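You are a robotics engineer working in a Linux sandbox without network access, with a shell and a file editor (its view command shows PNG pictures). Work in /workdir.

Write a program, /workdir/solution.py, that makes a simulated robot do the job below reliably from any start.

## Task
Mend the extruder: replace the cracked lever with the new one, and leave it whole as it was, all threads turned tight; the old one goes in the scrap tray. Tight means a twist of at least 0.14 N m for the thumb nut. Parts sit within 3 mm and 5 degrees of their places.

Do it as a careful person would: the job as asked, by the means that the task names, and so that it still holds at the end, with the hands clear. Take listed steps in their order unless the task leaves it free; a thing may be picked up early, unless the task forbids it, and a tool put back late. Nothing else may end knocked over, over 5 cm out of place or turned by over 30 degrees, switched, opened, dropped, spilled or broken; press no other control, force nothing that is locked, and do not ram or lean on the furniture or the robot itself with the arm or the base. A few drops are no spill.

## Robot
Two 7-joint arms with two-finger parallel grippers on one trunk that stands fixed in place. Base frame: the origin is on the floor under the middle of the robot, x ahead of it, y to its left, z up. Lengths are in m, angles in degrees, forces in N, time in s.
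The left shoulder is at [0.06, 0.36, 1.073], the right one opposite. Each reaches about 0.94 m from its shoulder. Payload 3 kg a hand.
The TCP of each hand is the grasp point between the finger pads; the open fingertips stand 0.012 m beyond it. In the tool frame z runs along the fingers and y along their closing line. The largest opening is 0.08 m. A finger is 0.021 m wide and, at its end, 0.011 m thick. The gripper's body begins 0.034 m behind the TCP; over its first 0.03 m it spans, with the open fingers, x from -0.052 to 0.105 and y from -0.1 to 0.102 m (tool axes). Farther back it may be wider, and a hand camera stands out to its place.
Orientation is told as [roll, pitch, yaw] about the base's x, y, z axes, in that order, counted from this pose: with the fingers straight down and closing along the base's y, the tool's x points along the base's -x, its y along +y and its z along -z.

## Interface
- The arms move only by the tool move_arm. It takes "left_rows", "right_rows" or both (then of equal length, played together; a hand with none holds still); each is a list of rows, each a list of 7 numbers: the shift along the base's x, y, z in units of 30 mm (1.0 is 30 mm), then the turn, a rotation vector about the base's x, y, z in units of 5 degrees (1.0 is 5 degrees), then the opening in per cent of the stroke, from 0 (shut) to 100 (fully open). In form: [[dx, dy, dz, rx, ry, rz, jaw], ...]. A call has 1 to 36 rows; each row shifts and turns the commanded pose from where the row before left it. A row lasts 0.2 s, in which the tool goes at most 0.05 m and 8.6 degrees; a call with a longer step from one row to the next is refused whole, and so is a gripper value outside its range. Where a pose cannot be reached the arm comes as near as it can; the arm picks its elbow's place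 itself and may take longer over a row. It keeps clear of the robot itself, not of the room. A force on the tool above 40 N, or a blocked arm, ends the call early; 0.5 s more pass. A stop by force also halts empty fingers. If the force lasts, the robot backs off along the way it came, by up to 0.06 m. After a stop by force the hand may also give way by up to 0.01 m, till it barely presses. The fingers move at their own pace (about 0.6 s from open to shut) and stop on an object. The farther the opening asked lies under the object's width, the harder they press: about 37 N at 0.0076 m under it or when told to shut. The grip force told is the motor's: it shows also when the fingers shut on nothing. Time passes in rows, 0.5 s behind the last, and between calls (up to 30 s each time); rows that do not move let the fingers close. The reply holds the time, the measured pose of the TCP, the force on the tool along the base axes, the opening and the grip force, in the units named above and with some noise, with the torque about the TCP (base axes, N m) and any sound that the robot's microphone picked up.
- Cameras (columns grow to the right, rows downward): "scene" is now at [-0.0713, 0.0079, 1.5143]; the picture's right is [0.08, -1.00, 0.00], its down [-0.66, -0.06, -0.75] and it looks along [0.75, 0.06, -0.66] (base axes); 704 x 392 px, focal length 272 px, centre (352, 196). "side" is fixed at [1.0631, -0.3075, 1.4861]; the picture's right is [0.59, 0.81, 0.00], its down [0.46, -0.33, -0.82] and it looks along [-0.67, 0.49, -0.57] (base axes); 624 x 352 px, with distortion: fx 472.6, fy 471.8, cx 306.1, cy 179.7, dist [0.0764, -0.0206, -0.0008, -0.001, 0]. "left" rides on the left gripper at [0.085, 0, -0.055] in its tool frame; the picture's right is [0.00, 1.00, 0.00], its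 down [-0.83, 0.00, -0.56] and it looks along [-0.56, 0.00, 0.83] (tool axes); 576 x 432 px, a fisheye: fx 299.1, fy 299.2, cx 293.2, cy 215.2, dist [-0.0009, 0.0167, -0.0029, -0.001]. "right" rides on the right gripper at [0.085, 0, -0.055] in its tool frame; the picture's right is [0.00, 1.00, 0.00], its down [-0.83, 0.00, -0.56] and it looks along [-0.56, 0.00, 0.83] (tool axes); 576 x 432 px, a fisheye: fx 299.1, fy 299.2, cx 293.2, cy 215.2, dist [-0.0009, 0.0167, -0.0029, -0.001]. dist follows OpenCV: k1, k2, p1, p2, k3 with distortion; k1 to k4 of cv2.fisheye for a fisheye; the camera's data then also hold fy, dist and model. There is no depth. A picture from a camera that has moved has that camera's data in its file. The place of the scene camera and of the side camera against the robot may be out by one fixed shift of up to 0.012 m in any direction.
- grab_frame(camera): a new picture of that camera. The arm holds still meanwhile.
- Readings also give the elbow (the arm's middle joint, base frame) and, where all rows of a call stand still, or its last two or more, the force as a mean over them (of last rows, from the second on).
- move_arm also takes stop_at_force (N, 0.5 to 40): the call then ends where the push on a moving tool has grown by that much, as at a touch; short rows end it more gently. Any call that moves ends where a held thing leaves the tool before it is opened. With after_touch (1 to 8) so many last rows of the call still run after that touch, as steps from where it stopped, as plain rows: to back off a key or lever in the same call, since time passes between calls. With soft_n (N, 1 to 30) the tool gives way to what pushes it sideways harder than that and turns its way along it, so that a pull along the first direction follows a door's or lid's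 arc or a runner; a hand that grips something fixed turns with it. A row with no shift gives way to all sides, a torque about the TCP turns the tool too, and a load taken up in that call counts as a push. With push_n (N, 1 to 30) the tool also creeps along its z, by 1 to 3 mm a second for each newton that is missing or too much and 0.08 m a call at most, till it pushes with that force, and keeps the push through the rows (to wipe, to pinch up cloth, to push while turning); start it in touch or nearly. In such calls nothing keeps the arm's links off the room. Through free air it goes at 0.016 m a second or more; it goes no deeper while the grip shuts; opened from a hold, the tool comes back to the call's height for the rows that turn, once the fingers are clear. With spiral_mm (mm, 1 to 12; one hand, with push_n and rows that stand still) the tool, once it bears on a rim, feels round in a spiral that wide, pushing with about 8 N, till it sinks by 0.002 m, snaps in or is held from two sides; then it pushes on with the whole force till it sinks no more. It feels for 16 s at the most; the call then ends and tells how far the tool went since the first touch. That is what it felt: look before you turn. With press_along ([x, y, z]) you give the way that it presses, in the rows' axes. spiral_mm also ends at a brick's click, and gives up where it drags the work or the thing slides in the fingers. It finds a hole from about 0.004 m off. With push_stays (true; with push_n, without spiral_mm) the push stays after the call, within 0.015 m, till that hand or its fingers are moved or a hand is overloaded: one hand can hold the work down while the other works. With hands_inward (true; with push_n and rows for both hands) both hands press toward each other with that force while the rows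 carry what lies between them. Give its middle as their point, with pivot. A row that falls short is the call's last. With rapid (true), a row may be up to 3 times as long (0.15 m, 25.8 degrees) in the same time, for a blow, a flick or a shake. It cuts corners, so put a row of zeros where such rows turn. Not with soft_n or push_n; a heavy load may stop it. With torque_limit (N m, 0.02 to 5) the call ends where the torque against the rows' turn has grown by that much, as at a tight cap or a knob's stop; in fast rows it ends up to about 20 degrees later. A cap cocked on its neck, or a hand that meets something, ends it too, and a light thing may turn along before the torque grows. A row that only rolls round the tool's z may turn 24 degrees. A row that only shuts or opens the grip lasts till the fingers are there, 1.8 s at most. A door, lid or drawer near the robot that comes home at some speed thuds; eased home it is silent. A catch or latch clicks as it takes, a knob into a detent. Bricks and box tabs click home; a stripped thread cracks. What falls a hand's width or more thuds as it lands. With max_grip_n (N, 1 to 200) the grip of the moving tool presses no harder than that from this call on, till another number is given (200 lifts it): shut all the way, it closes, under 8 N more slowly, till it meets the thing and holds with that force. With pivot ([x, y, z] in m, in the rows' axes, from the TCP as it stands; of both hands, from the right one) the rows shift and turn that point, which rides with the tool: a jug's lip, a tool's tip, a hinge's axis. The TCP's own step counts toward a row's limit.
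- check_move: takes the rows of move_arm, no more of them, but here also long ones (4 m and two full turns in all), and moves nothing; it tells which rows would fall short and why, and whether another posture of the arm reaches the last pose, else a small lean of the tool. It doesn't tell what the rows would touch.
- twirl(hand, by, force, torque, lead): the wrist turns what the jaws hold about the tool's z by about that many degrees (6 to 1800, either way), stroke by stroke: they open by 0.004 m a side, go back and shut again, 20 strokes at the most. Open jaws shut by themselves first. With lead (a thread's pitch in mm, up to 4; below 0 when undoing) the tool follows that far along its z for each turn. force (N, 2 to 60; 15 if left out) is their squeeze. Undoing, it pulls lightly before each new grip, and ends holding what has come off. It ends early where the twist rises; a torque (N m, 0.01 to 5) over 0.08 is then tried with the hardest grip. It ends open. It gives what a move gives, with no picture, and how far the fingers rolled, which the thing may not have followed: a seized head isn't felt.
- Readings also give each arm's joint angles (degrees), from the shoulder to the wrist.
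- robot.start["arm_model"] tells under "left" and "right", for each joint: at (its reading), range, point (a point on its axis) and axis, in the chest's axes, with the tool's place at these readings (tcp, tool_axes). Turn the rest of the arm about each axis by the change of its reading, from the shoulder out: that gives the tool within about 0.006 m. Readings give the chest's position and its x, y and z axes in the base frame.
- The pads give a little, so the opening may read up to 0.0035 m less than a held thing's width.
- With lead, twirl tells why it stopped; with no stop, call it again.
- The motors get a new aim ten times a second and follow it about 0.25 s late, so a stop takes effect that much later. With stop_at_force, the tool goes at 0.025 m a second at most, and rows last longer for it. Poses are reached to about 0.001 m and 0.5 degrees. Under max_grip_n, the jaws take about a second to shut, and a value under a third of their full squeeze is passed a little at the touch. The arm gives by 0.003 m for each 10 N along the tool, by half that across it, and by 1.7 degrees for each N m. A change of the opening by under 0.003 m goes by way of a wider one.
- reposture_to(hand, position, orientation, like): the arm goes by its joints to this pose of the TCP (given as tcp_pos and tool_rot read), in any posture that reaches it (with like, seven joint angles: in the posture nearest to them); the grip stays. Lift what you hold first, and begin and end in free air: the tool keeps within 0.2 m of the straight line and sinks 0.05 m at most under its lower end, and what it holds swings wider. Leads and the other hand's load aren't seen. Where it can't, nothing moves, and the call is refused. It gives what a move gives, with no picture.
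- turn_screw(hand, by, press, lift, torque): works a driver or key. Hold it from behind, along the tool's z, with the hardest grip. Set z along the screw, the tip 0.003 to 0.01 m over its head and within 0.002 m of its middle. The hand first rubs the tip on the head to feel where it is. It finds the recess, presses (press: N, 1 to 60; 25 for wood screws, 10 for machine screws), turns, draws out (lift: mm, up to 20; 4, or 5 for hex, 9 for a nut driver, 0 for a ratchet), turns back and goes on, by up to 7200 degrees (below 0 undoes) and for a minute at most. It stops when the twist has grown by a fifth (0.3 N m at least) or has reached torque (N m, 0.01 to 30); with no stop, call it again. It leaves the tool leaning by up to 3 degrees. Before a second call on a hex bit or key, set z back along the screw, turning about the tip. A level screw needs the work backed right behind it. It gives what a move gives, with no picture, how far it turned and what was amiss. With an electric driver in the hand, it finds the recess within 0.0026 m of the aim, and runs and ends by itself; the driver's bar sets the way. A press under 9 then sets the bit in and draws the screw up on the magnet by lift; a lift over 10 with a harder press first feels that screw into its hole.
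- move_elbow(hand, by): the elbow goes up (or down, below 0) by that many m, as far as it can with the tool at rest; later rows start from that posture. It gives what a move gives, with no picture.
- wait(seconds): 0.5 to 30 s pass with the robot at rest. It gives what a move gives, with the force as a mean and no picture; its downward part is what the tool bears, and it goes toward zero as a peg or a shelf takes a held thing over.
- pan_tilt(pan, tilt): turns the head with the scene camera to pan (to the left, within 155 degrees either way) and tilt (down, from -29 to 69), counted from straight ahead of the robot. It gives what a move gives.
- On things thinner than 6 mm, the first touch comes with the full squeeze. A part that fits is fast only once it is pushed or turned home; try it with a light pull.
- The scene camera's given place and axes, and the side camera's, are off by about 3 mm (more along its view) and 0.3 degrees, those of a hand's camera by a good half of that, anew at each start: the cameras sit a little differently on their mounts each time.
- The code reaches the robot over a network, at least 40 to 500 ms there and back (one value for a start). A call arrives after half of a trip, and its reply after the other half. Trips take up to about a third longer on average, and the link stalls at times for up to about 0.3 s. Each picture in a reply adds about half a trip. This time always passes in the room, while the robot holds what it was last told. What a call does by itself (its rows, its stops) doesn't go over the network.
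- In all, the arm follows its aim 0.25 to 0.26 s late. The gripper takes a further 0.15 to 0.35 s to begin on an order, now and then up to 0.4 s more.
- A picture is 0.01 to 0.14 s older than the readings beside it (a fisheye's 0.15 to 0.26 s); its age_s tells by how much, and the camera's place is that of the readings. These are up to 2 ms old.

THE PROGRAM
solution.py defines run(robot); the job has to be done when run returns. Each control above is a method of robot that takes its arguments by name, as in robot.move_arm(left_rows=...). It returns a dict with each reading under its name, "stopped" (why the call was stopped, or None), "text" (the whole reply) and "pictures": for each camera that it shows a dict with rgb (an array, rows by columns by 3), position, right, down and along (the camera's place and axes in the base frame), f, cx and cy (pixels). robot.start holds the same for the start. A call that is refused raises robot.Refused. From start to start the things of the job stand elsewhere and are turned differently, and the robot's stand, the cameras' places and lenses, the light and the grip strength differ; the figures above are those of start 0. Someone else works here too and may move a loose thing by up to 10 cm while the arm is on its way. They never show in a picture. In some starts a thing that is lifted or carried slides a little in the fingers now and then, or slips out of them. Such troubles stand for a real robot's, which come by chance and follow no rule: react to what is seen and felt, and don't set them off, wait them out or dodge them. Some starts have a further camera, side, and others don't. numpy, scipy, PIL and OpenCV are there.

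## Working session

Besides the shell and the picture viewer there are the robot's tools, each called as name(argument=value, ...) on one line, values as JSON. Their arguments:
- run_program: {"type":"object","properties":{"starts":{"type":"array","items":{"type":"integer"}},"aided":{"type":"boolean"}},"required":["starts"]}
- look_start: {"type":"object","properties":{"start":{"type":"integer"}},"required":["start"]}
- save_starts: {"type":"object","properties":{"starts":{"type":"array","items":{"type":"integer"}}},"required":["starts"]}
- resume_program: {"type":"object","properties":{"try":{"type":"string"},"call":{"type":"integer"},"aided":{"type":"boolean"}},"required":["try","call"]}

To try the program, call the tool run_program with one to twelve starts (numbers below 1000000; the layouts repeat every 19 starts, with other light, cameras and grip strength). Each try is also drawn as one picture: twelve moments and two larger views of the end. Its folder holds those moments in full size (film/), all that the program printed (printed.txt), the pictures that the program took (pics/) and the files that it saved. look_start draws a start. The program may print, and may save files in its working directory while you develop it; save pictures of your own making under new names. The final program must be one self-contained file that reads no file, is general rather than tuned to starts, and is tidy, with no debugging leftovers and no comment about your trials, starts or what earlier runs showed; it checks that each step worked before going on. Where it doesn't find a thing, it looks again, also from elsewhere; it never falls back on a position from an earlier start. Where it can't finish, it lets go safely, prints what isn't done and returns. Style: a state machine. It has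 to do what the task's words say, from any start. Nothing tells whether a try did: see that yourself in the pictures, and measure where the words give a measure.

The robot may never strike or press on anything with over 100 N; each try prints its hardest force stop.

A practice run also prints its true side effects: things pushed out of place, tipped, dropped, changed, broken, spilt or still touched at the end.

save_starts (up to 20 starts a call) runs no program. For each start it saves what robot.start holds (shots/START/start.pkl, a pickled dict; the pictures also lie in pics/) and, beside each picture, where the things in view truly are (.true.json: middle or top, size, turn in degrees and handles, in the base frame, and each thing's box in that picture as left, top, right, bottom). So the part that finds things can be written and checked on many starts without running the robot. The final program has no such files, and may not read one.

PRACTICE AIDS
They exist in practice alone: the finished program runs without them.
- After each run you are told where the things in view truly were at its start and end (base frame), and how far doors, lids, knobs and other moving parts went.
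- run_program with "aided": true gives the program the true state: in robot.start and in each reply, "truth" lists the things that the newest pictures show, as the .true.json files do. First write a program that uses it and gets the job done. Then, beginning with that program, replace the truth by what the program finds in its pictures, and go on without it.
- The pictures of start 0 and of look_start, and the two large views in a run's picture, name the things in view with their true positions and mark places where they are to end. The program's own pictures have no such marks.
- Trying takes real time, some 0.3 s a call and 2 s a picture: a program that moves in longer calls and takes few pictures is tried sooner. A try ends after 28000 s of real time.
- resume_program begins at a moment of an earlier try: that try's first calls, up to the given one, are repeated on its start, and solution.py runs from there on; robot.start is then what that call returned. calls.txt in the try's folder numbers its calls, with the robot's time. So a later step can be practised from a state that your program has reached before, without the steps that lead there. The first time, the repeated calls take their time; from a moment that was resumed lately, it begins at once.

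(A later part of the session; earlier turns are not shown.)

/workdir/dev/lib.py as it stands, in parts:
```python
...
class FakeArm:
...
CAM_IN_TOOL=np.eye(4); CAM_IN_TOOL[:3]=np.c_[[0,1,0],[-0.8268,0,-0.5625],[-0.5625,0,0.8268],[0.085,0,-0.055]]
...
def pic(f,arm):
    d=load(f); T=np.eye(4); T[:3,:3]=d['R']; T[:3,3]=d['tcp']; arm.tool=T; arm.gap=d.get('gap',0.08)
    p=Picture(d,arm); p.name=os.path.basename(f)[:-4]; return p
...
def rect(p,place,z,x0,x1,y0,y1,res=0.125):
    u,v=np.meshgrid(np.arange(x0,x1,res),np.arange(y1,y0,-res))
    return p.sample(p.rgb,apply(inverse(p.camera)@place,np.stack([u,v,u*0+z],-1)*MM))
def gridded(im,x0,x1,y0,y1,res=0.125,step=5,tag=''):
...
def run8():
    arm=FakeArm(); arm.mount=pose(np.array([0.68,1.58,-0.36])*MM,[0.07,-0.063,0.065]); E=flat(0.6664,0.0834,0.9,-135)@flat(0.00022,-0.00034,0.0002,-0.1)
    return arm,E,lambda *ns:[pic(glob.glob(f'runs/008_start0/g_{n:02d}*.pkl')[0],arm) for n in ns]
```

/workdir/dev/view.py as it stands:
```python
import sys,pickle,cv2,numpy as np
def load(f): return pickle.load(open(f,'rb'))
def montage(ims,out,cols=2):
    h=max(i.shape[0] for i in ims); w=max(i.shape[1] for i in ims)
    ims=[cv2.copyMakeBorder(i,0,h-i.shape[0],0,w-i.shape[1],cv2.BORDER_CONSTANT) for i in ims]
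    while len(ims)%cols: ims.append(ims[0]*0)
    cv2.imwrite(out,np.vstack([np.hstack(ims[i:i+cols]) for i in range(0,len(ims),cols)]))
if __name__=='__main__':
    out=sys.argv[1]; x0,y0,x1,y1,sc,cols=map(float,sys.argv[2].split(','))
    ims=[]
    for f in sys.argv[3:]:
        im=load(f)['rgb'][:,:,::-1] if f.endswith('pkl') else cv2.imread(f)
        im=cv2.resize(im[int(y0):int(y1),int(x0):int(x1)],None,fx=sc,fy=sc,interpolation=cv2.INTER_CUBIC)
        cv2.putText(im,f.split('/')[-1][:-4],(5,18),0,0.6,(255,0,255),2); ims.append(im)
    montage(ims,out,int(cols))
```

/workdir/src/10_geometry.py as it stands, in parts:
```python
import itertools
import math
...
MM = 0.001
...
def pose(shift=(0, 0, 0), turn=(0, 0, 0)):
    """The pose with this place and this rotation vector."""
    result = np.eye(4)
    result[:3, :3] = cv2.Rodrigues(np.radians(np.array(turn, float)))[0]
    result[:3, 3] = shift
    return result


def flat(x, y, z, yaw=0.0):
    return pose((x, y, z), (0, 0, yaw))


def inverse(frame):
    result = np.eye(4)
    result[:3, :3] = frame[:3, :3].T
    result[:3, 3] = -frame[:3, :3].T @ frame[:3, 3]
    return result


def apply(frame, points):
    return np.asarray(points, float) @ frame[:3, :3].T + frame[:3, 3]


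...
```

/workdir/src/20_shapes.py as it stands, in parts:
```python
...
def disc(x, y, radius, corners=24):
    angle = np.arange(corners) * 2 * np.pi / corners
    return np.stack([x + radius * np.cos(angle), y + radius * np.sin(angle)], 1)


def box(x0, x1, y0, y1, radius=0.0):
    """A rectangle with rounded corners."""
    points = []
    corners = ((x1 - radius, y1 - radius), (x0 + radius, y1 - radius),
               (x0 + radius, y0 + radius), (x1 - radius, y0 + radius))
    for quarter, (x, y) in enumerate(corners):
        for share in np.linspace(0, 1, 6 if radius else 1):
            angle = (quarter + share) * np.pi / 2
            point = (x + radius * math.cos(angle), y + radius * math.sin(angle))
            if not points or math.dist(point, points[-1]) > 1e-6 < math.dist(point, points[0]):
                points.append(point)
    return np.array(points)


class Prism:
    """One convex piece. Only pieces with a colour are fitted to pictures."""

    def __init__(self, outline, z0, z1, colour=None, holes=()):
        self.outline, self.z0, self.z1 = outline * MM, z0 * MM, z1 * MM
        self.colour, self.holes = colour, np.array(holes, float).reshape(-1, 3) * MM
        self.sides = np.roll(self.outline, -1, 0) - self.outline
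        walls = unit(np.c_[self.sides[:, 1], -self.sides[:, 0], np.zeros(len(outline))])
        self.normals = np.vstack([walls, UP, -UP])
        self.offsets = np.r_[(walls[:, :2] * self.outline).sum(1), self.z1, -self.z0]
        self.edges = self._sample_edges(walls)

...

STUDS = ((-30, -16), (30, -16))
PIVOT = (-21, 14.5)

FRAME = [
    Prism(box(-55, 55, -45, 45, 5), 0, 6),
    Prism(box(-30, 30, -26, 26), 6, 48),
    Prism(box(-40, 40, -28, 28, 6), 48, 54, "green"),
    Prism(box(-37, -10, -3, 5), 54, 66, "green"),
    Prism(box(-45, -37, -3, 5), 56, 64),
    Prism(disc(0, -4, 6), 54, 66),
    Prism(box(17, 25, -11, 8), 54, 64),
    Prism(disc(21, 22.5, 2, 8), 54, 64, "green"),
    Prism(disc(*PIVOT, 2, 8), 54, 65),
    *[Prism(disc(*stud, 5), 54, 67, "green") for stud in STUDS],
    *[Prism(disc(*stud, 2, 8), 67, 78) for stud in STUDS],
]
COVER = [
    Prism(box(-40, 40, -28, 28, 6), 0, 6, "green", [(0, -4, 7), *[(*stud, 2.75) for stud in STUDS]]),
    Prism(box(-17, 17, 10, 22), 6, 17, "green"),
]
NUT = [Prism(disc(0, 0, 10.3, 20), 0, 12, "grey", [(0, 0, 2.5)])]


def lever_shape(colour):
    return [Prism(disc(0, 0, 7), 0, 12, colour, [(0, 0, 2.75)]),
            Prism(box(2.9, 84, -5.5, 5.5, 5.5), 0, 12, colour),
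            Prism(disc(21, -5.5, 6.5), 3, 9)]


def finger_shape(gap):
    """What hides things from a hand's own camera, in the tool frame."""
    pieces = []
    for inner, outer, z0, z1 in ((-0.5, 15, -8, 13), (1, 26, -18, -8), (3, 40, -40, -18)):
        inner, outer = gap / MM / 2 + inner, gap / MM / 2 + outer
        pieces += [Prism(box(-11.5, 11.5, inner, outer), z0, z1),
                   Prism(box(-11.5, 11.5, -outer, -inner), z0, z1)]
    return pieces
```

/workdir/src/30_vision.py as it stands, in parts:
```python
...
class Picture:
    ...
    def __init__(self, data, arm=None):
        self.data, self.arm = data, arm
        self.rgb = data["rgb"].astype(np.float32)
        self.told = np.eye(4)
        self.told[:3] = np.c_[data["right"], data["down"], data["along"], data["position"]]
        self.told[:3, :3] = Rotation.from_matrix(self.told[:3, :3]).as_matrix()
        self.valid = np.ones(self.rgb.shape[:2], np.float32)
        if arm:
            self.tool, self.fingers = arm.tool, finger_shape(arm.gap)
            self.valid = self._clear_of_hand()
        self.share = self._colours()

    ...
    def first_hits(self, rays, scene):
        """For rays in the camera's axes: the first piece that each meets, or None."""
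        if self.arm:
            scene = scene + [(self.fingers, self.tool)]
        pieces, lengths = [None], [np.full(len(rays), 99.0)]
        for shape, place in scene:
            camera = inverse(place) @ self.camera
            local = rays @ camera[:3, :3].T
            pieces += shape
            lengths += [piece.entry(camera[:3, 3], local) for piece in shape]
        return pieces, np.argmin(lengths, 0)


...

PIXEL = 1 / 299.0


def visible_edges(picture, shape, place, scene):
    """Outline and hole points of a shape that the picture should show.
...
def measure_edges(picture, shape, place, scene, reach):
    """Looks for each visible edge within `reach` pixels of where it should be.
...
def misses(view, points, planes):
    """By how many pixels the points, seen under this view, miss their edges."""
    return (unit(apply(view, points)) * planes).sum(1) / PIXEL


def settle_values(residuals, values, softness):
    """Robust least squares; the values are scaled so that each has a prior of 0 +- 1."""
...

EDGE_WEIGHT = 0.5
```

View /workdir/v/a.png

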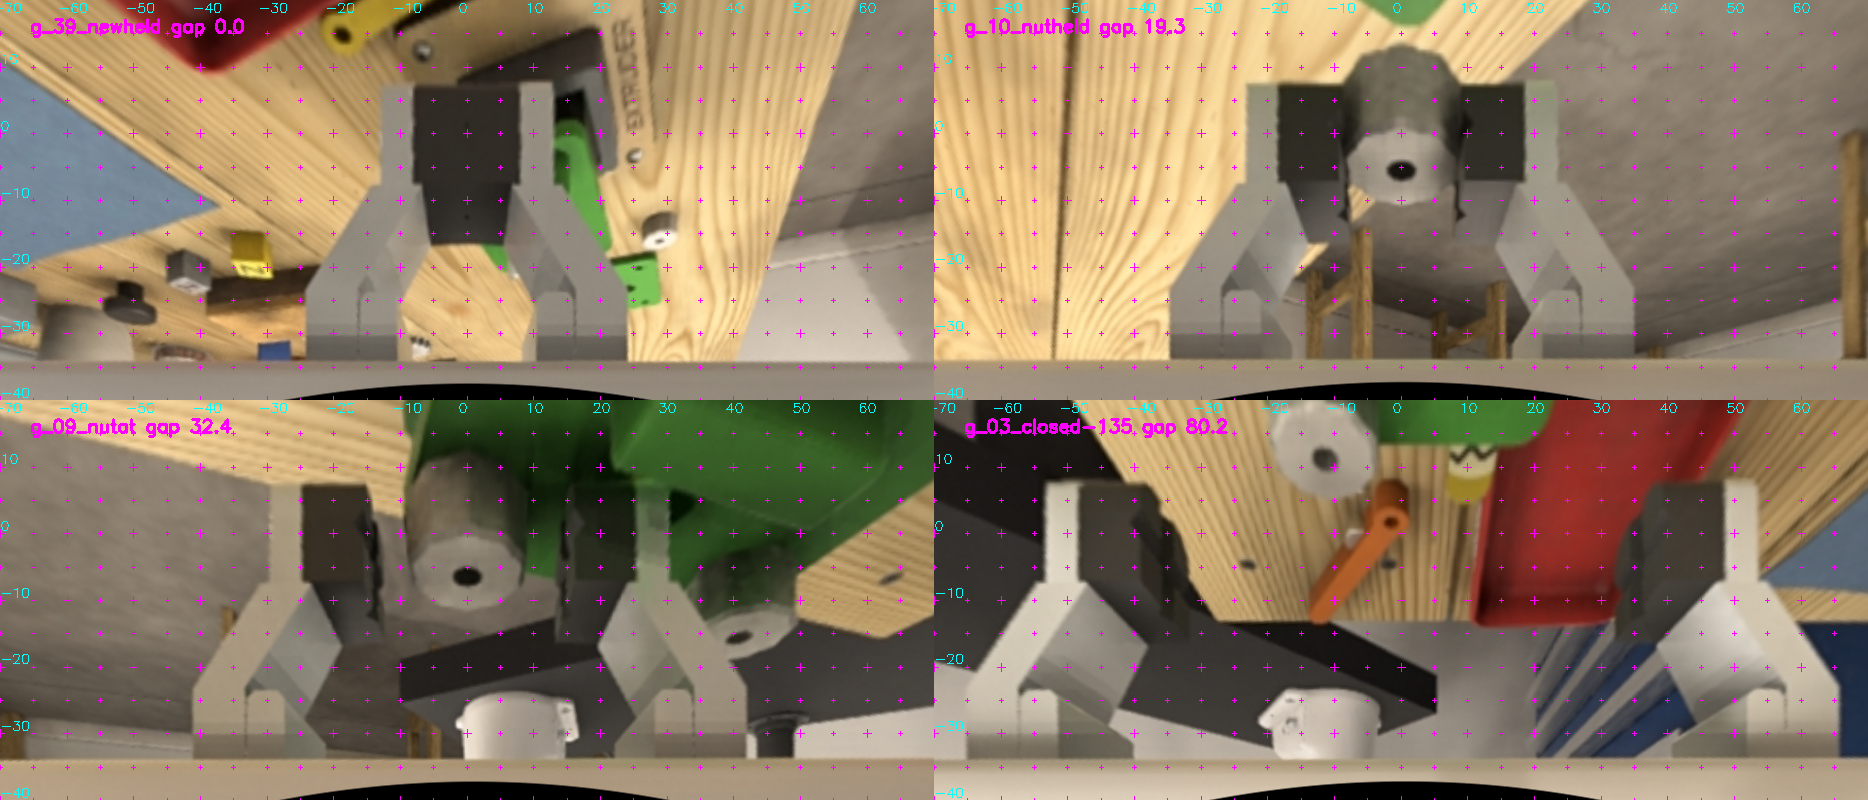

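```bash
cd /workdir; python3 - <<'EOF'
s=open('src/20_shapes.py').read()
i=s.index('STUDS = ')
s=s[:i]+'''STUDS = ((-30, -16), (30, -16))
PIVOT = (-21, 15)

FRAME = [
    Prism(box(-55, 55, -45, 45, 5), 0, 6),
    Prism(box(-30, 30, -26, 26), 6, 48),
    Prism(box(-40, 40, -28, 28, 6), 48, 54, "green"),
    Prism(box(-37, -10, -2.5, 5.5), 54, 64, "green"),
    Prism(box(-45, -37, -2.5, 5.5), 55, 63),
    Prism(disc(0, -4, 6), 54, 66),
    Prism(box(17, 26, -8, 8), 54, 65),
    Prism(disc(21.5, 23.5, 2, 8), 54, 66),
    Prism(disc(*PIVOT, 2.5, 8), 54, 66),
    *[Prism(disc(*stud, 5.8), 54, 67, "green") for stud in STUDS],
    *[Prism(disc(*stud, 2.3, 8), 67, 78) for stud in STUDS],
]
COVER = [
    Prism(box(-40, 40, -28, 28, 6), 0, 6, "green", [(0, -4, 7), *[(*stud, 3) for stud in STUDS]]),
    Prism(box(-18, 18, 8, 20), 6, 17, "green"),
]
NUT = [Prism(disc(0, 0, 10.15, 20), 0, 12, "grey", [(0, 0, 2.6)])]
TRAY = [Prism(box(-60, 60, -37.5, 37.5, 8), 0, 22, "red")]
TRAY_WALLS = [Prism(box(*side), 0, 22) for side in (
    (-60, -56, -37, 37), (56, 60, -37, 37), (-60, 60, -37.5, -33.5), (-60, 60, 33.5, 37.5))]


def lever_shape(colour):
    """Hub with its bore, bar and idler bearing; the origin is on the bore's axis."""
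    return [Prism(disc(0, 0, 7.4), 0, 12, colour, [(0, 0, 3.1)]),
            Prism(box(-1, 83.6, -5.6, 5.6, 5.6)[[*range(6), *range(-6, 0)]].tolist() + [(4, 5.6), (4, -5.6)], 0, 12, colour),
            Prism(disc(21, -5.3, 6.5), 2, 10, "grey")]


# The hand's pieces stand along the tool's x, with outlines in its y and z.
HAND_AXES = np.array([[0, 0, 1, 0], [1, 0, 0, 0], [0, 1, 0, 0], [0, 0, 0, 1]], float)
HAND_BODY = [Prism(box(-103, 103, -120, -34), -33, 33),
             Prism(box(-26, 26, -120, -34), -53, 106),
             Prism(box(-60, 60, -300, -100), -60, 60)]


@functools.lru_cache(maxsize=None)
def finger_shape(gap_mm):
    profile = np.array([(0, 12), (0, -9), (8, -34), (27, -34), (27, -22), (13.5, 12)]) + (gap_mm / 2, 0)
    return [Prism(profile * (side, 1), -10.5, 10.5) for side in (1, -1)]

'''
s=s.replace('''        self.outline, self.z0, self.z1 = outline * MM, z0 * MM, z1 * MM
''','''        outline = np.array(outline, float)
        outline = outline[cv2.convexHull(outline.astype(np.float32), returnPoints=False)[:, 0]]
        self.outline, self.z0, self.z1 = outline * MM, z0 * MM, z1 * MM
        self.corners = np.array([(x, y, z) for x, y in self.outline for z in (self.z0, self.z1)])
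''')
s=s.replace('''Prism(box(-1, 83.6, -5.6, 5.6, 5.6)[[*range(6), *range(-6, 0)]].tolist() + [(4, 5.6), (4, -5.6)], 0, 12, colour),''','''Prism([*disc(78, 0, 5.6), (4, 5.6), (4, -5.6)], 0, 12, colour),''')
i=s.index('def box('); j=s.index('class Prism')
s=s[:i]+'''def box(x0, x1, y0, y1, radius=0.0):
    """Points whose hull is a rectangle with rounded corners."""
    return np.vstack([disc(x, y, radius, 16) for x in (x0 + radius, x1 - radius) for y in (y0 + radius, y1 - radius)])


'''+s[j:]
open('src/20_shapes.py','w').write(s)
s=open('src/10_geometry.py').read().replace('import itertools','import functools\nimport itertools'); open('src/10_geometry.py','w').write(s)
s=open('src/30_vision.py').read()
s=s.replace('finger_shape(arm.gap)','finger_shape(round(arm.gap / MM))').replace('[(self.fingers, self.tool)]','[(self.fingers, self.tool @ HAND_AXES)]')
s=s.replace('''EDGE_WEIGHT = 0.5
''','''def fit(pictures, shape, guess, scene, spread, axes=None, reaches=(8, 4, 2, 2)):
    """Moves a shape onto its edges in the pictures.

    `spread` tells how far off the guess may be: three shifts in mm and three
    turns in degrees, along and about `axes`. Gives the place and the share of
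    its edges that were found there.
    """
    if axes is None:
        axes = flat(*apply(guess, middle_of(shape)))
    scale = np.array(spread, float) * ([MM] * 3 + [1] * 3)
    local, cameras = inverse(axes) @ guess, [inverse(picture.camera) for picture in pictures]

    def place_for(values):
        return axes @ pose(*(values[:6] * scale).reshape(2, 3)) @ local

    def residuals(values):
        place = place_for(values)
        return np.concatenate([misses(camera @ place, points, planes) + values[6] * EDGE_BIAS
                               for camera, (points, planes, _) in zip(cameras, seen)])

    values = np.zeros(7)
    for reach in reaches:
        place = place_for(values)
        seen = [measure_edges(picture, shape, place, scene + [(shape, place)], reach) for picture in pictures]
        values = settle_values(residuals, values, max(0.5, reach / 4))
    wanted = sum(count for _, _, count in seen)
    return place_for(values), float((np.abs(residuals(values)) < 1.2).sum() / max(wanted, 20))
''').replace('PIXEL = 1 / 299.0\n','PIXEL = 1 / 299.0\nEDGE_WEIGHT = 0.5\nEDGE_BIAS = 0.15\n')
open('src/30_vision.py','w').write(s)
s=open('src/20_shapes.py').read()
s=s.replace('STUDS = ((','''def middle_of(shape):
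    corners = np.vstack([piece.corners for piece in shape])
    return (corners.min(0) + corners.max(0)) / 2


STUDS = ((''')
open('src/20_shapes.py','w').write(s)
EOF
cat > dev/t1.py <<'EOF'
exec(open('dev/lib.py').read())
import time,collections
def calib(files,E0,tool=False):
    arm=FakeArm(); P=[pic(f,arm) for f in files]
    if tool:
        for p in P: p.told=p.tool@CAM_IN_TOOL
    def build(v):
        mount=pose(v[:3]*0.002,v[3:6]*0.3); E=E0@flat(v[6]*0.005,v[7]*0.005,v[8]*0.005,v[9]*3)
        items=[(FRAME,E),(COVER,E@flat(v[10]*0.0005,v[11]*0.0005,0.067,v[12]*0.5))]+[(NUT,E@flat(x*MM,y*MM,0.073)) for x,y in STUDS]
        return mount,E,items
    v=np.zeros(13)
    for reach in (8,4,2,2):
        arm.mount,E,items=build(v); scene=items+[(lever_shape('yellow'),E@flat(PIVOT[0]*MM,PIVOT[1]*MM,0.054))]
        M=[[measure_edges(p,s,pl,scene,reach) for s,pl in items] for p in P]
        def res(v):
            m,E,items=build(v)
            return np.concatenate([misses(inverse(p.told@m)@pl,a,b) for p,mm in zip(P,M) for (s,pl),(a,b,n) in zip(items,mm)])
        v=settle_values(res,v,reach/4); r=res(v)
    print(len(r),sum(n for mm in M for a,b,n in mm),'med %.3f'%np.median(abs(r)),'mount mm',v[:3]*2,'deg',v[3:6]*0.3,'E',v[6:9]*5,'%.2f'%(v[9]*3),'cover',v[10:]*0.5)
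    arm.mount,E,items=build(v)
    return arm,E,items,scene,P
def stats(P,items,scene):
    S=collections.defaultdict(list)
    for p in P:
        for k,(s,pl) in enumerate(items):
            for j,piece in enumerate(s):
                a,b,n=measure_edges(p,[piece],pl,scene,3); v=inverse(p.camera)@pl; m=misses(v,a,b)
                for q,e,d in zip(a,m,np.linalg.norm(apply(v,a),axis=1)):
                    h=[i for i,(x,y,r) in enumerate(piece.holes) if abs(np.hypot(q[0]-x,q[1]-y)-r)<1e-5]
                    S[(k,j,'hole%d'%h[0] if h else 'top' if q[2]>piece.z1-1e-6 else 'bot' if q[2]<piece.z0+1e-6 else 'vert')].append((e,e*PIXEL*d*1000))
    for k in sorted(S): print('  ',k,len(S[k]),'px %.2f +- %.2f  mm %.2f'%(np.median(S[k],0)[0],np.std(S[k],0)[0],np.median(S[k],0)[1]))
if __name__=='__main__':
    F=sorted(glob.glob('runs/008_start0/g_0[0-8]*.pkl')); E0=flat(0.6664,0.0834,0.9,-135)
    calib(F,E0,True); calib(F[:5],E0);calib([F[i] for i in (0,2,5,6)],E0); calib([F[i] for i in (1,4,7,8)],E0)
    arm,E,items,scene,P=calib(F,E0); stats(P,items,scene)
    F=sorted(glob.glob('runs/003_start2/g_*.pkl')); E0=flat(0.631,-0.093,0.9,-135)
    calib(F,E0,True); arm,E,items,scene,P=calib(F,E0); stats(P,items,scene)
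EOF
python3 dev/t1.py
```

```text
2158 2252 med 0.490 mount mm [ 0.559  1.554 -0.35 ] deg [0.129 0.019 0.086] E [ 0.199 -0.295 -0.021] -0.13 cover [0.004 0.108 0.143]
1190 1245 med 0.436 mount mm [0.618 1.435 0.599] deg [ 0.279 -0.015  0.017] E [ 0.197 -0.371 -0.818] -0.02 cover [0.022 0.076 0.065]
971 1011 med 0.474 mount mm [ 0.834  1.866 -0.358] deg [ 0.245 -0.151 -0.022] E [ 0.22  -0.282  0.023] -0.00 cover [0.014 0.062 0.029]
964 993 med 0.381 mount mm [ 0.608  1.592 -0.436] deg [ 0.011 -0.003  0.039] E [ 0.179 -0.408  0.395] -0.13 cover [0.018 0.159 0.279]
2165 2250 med 0.466 mount mm [ 0.733  1.652 -0.363] deg [ 0.094 -0.081  0.062] E [ 0.182 -0.345  0.189] -0.16 cover [-0.002  0.094  0.116]
   (0, 2, 'bot') 256 px 0.41 +- 0.72  mm 0.19
   (0, 2, 'top') 16 px -0.23 +- 0.35  mm -0.10
   (0, 2, 'vert') 51 px 0.10 +- 0.40  mm 0.05
   (1, 0, 'bot') 53 px -0.08 +- 0.47  mm -0.05
   (1, 0, 'hole0') 139 px 0.10 +- 0.46  mm 0.04
   (1, 0, 'top') 620 px -0.17 +- 0.50  mm -0.08
   (1, 0, 'vert') 53 px 0.12 +- 0.46  mm 0.06
   (1, 1, 'top') 37 px 0.60 +- 0.71  mm 0.24
   (1, 1, 'vert') 1 px 2.06 +- 0.00  mm 0.81
   (2, 0, 'hole0') 144 px -0.44 +- 0.48  mm -0.18
   (2, 0, 'top') 343 px 0.42 +- 1.31  mm 0.17
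   (3, 0, 'hole0') 144 px -0.31 +- 0.51  mm -0.13
   (3, 0, 'top') 344 px 0.17 +- 1.11  mm 0.09
2417 2497 med 0.533 mount mm [ 2.346 -2.119 -1.332] deg [-0.196  0.319  0.197] E [ 0.147 -0.167 -1.014] -0.30 cover [ 0.043  0.116 -0.03 ]
2443 2500 med 0.486 mount mm [ 3.339 -1.439 -1.209] deg [-0.025  0.018 -0.102] E [-0.511 -0.406 -1.177] -0.12 cover [ 0.072  0.094 -0.038]
   (0, 2, 'bot') 413 px 0.31 +- 0.69  mm 0.18
   (0, 2, 'top') 26 px -0.08 +- 0.58  mm -0.04
   (0, 2, 'vert') 54 px -0.10 +- 0.56  mm -0.06
   (1, 0, 'bot') 76 px -0.09 +- 0.76  mm -0.05
   (1, 0, 'hole0') 142 px 0.08 +- 0.55  mm 0.04
   (1, 0, 'top') 527 px -0.22 +- 0.54  mm -0.13
   (1, 0, 'vert') 54 px 0.06 +- 0.59  mm 0.04
   (1, 1, 'top') 59 px 0.84 +- 0.44  mm 0.39
   (1, 1, 'vert') 1 px 1.50 +- 0.00  mm 0.64
   (2, 0, 'hole0') 160 px -0.48 +- 0.55  mm -0.28
   (2, 0, 'top') 396 px 0.50 +- 0.99  mm 0.26
   (3, 0, 'hole0') 160 px -0.37 +- 0.57  mm -0.18
   (3, 0, 'top') 386 px 0.45 +- 1.10  mm 0.20
```

```bash
cd /workdir; cat > dev/t2.py <<'EOF'
exec(open('dev/lib.py').read())
arm,E,get=run8(); B=(-14,14,-14,14)
ims=[]
for n,k in ((0,1),(1,1),(2,0),(3,0),(4,0),(8,0)):
    p=get(n)[0]; ims.append(gridded(rect(p,E@flat(STUDS[k][0]*MM,-0.016,0.073),12,*B,0.06),*B,0.06,tag=p.name))
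p=get(23)[0]
for c in ((0.720,0.2),(0.765,0.153)): ims.append(gridded(rect(p,flat(*c,0.9,9),12,*B,0.06),*B,0.06,tag=p.name))
montage(ims,'v/a.png',4)
EOF
python3 dev/t2.py
```

```text
(no output)
```

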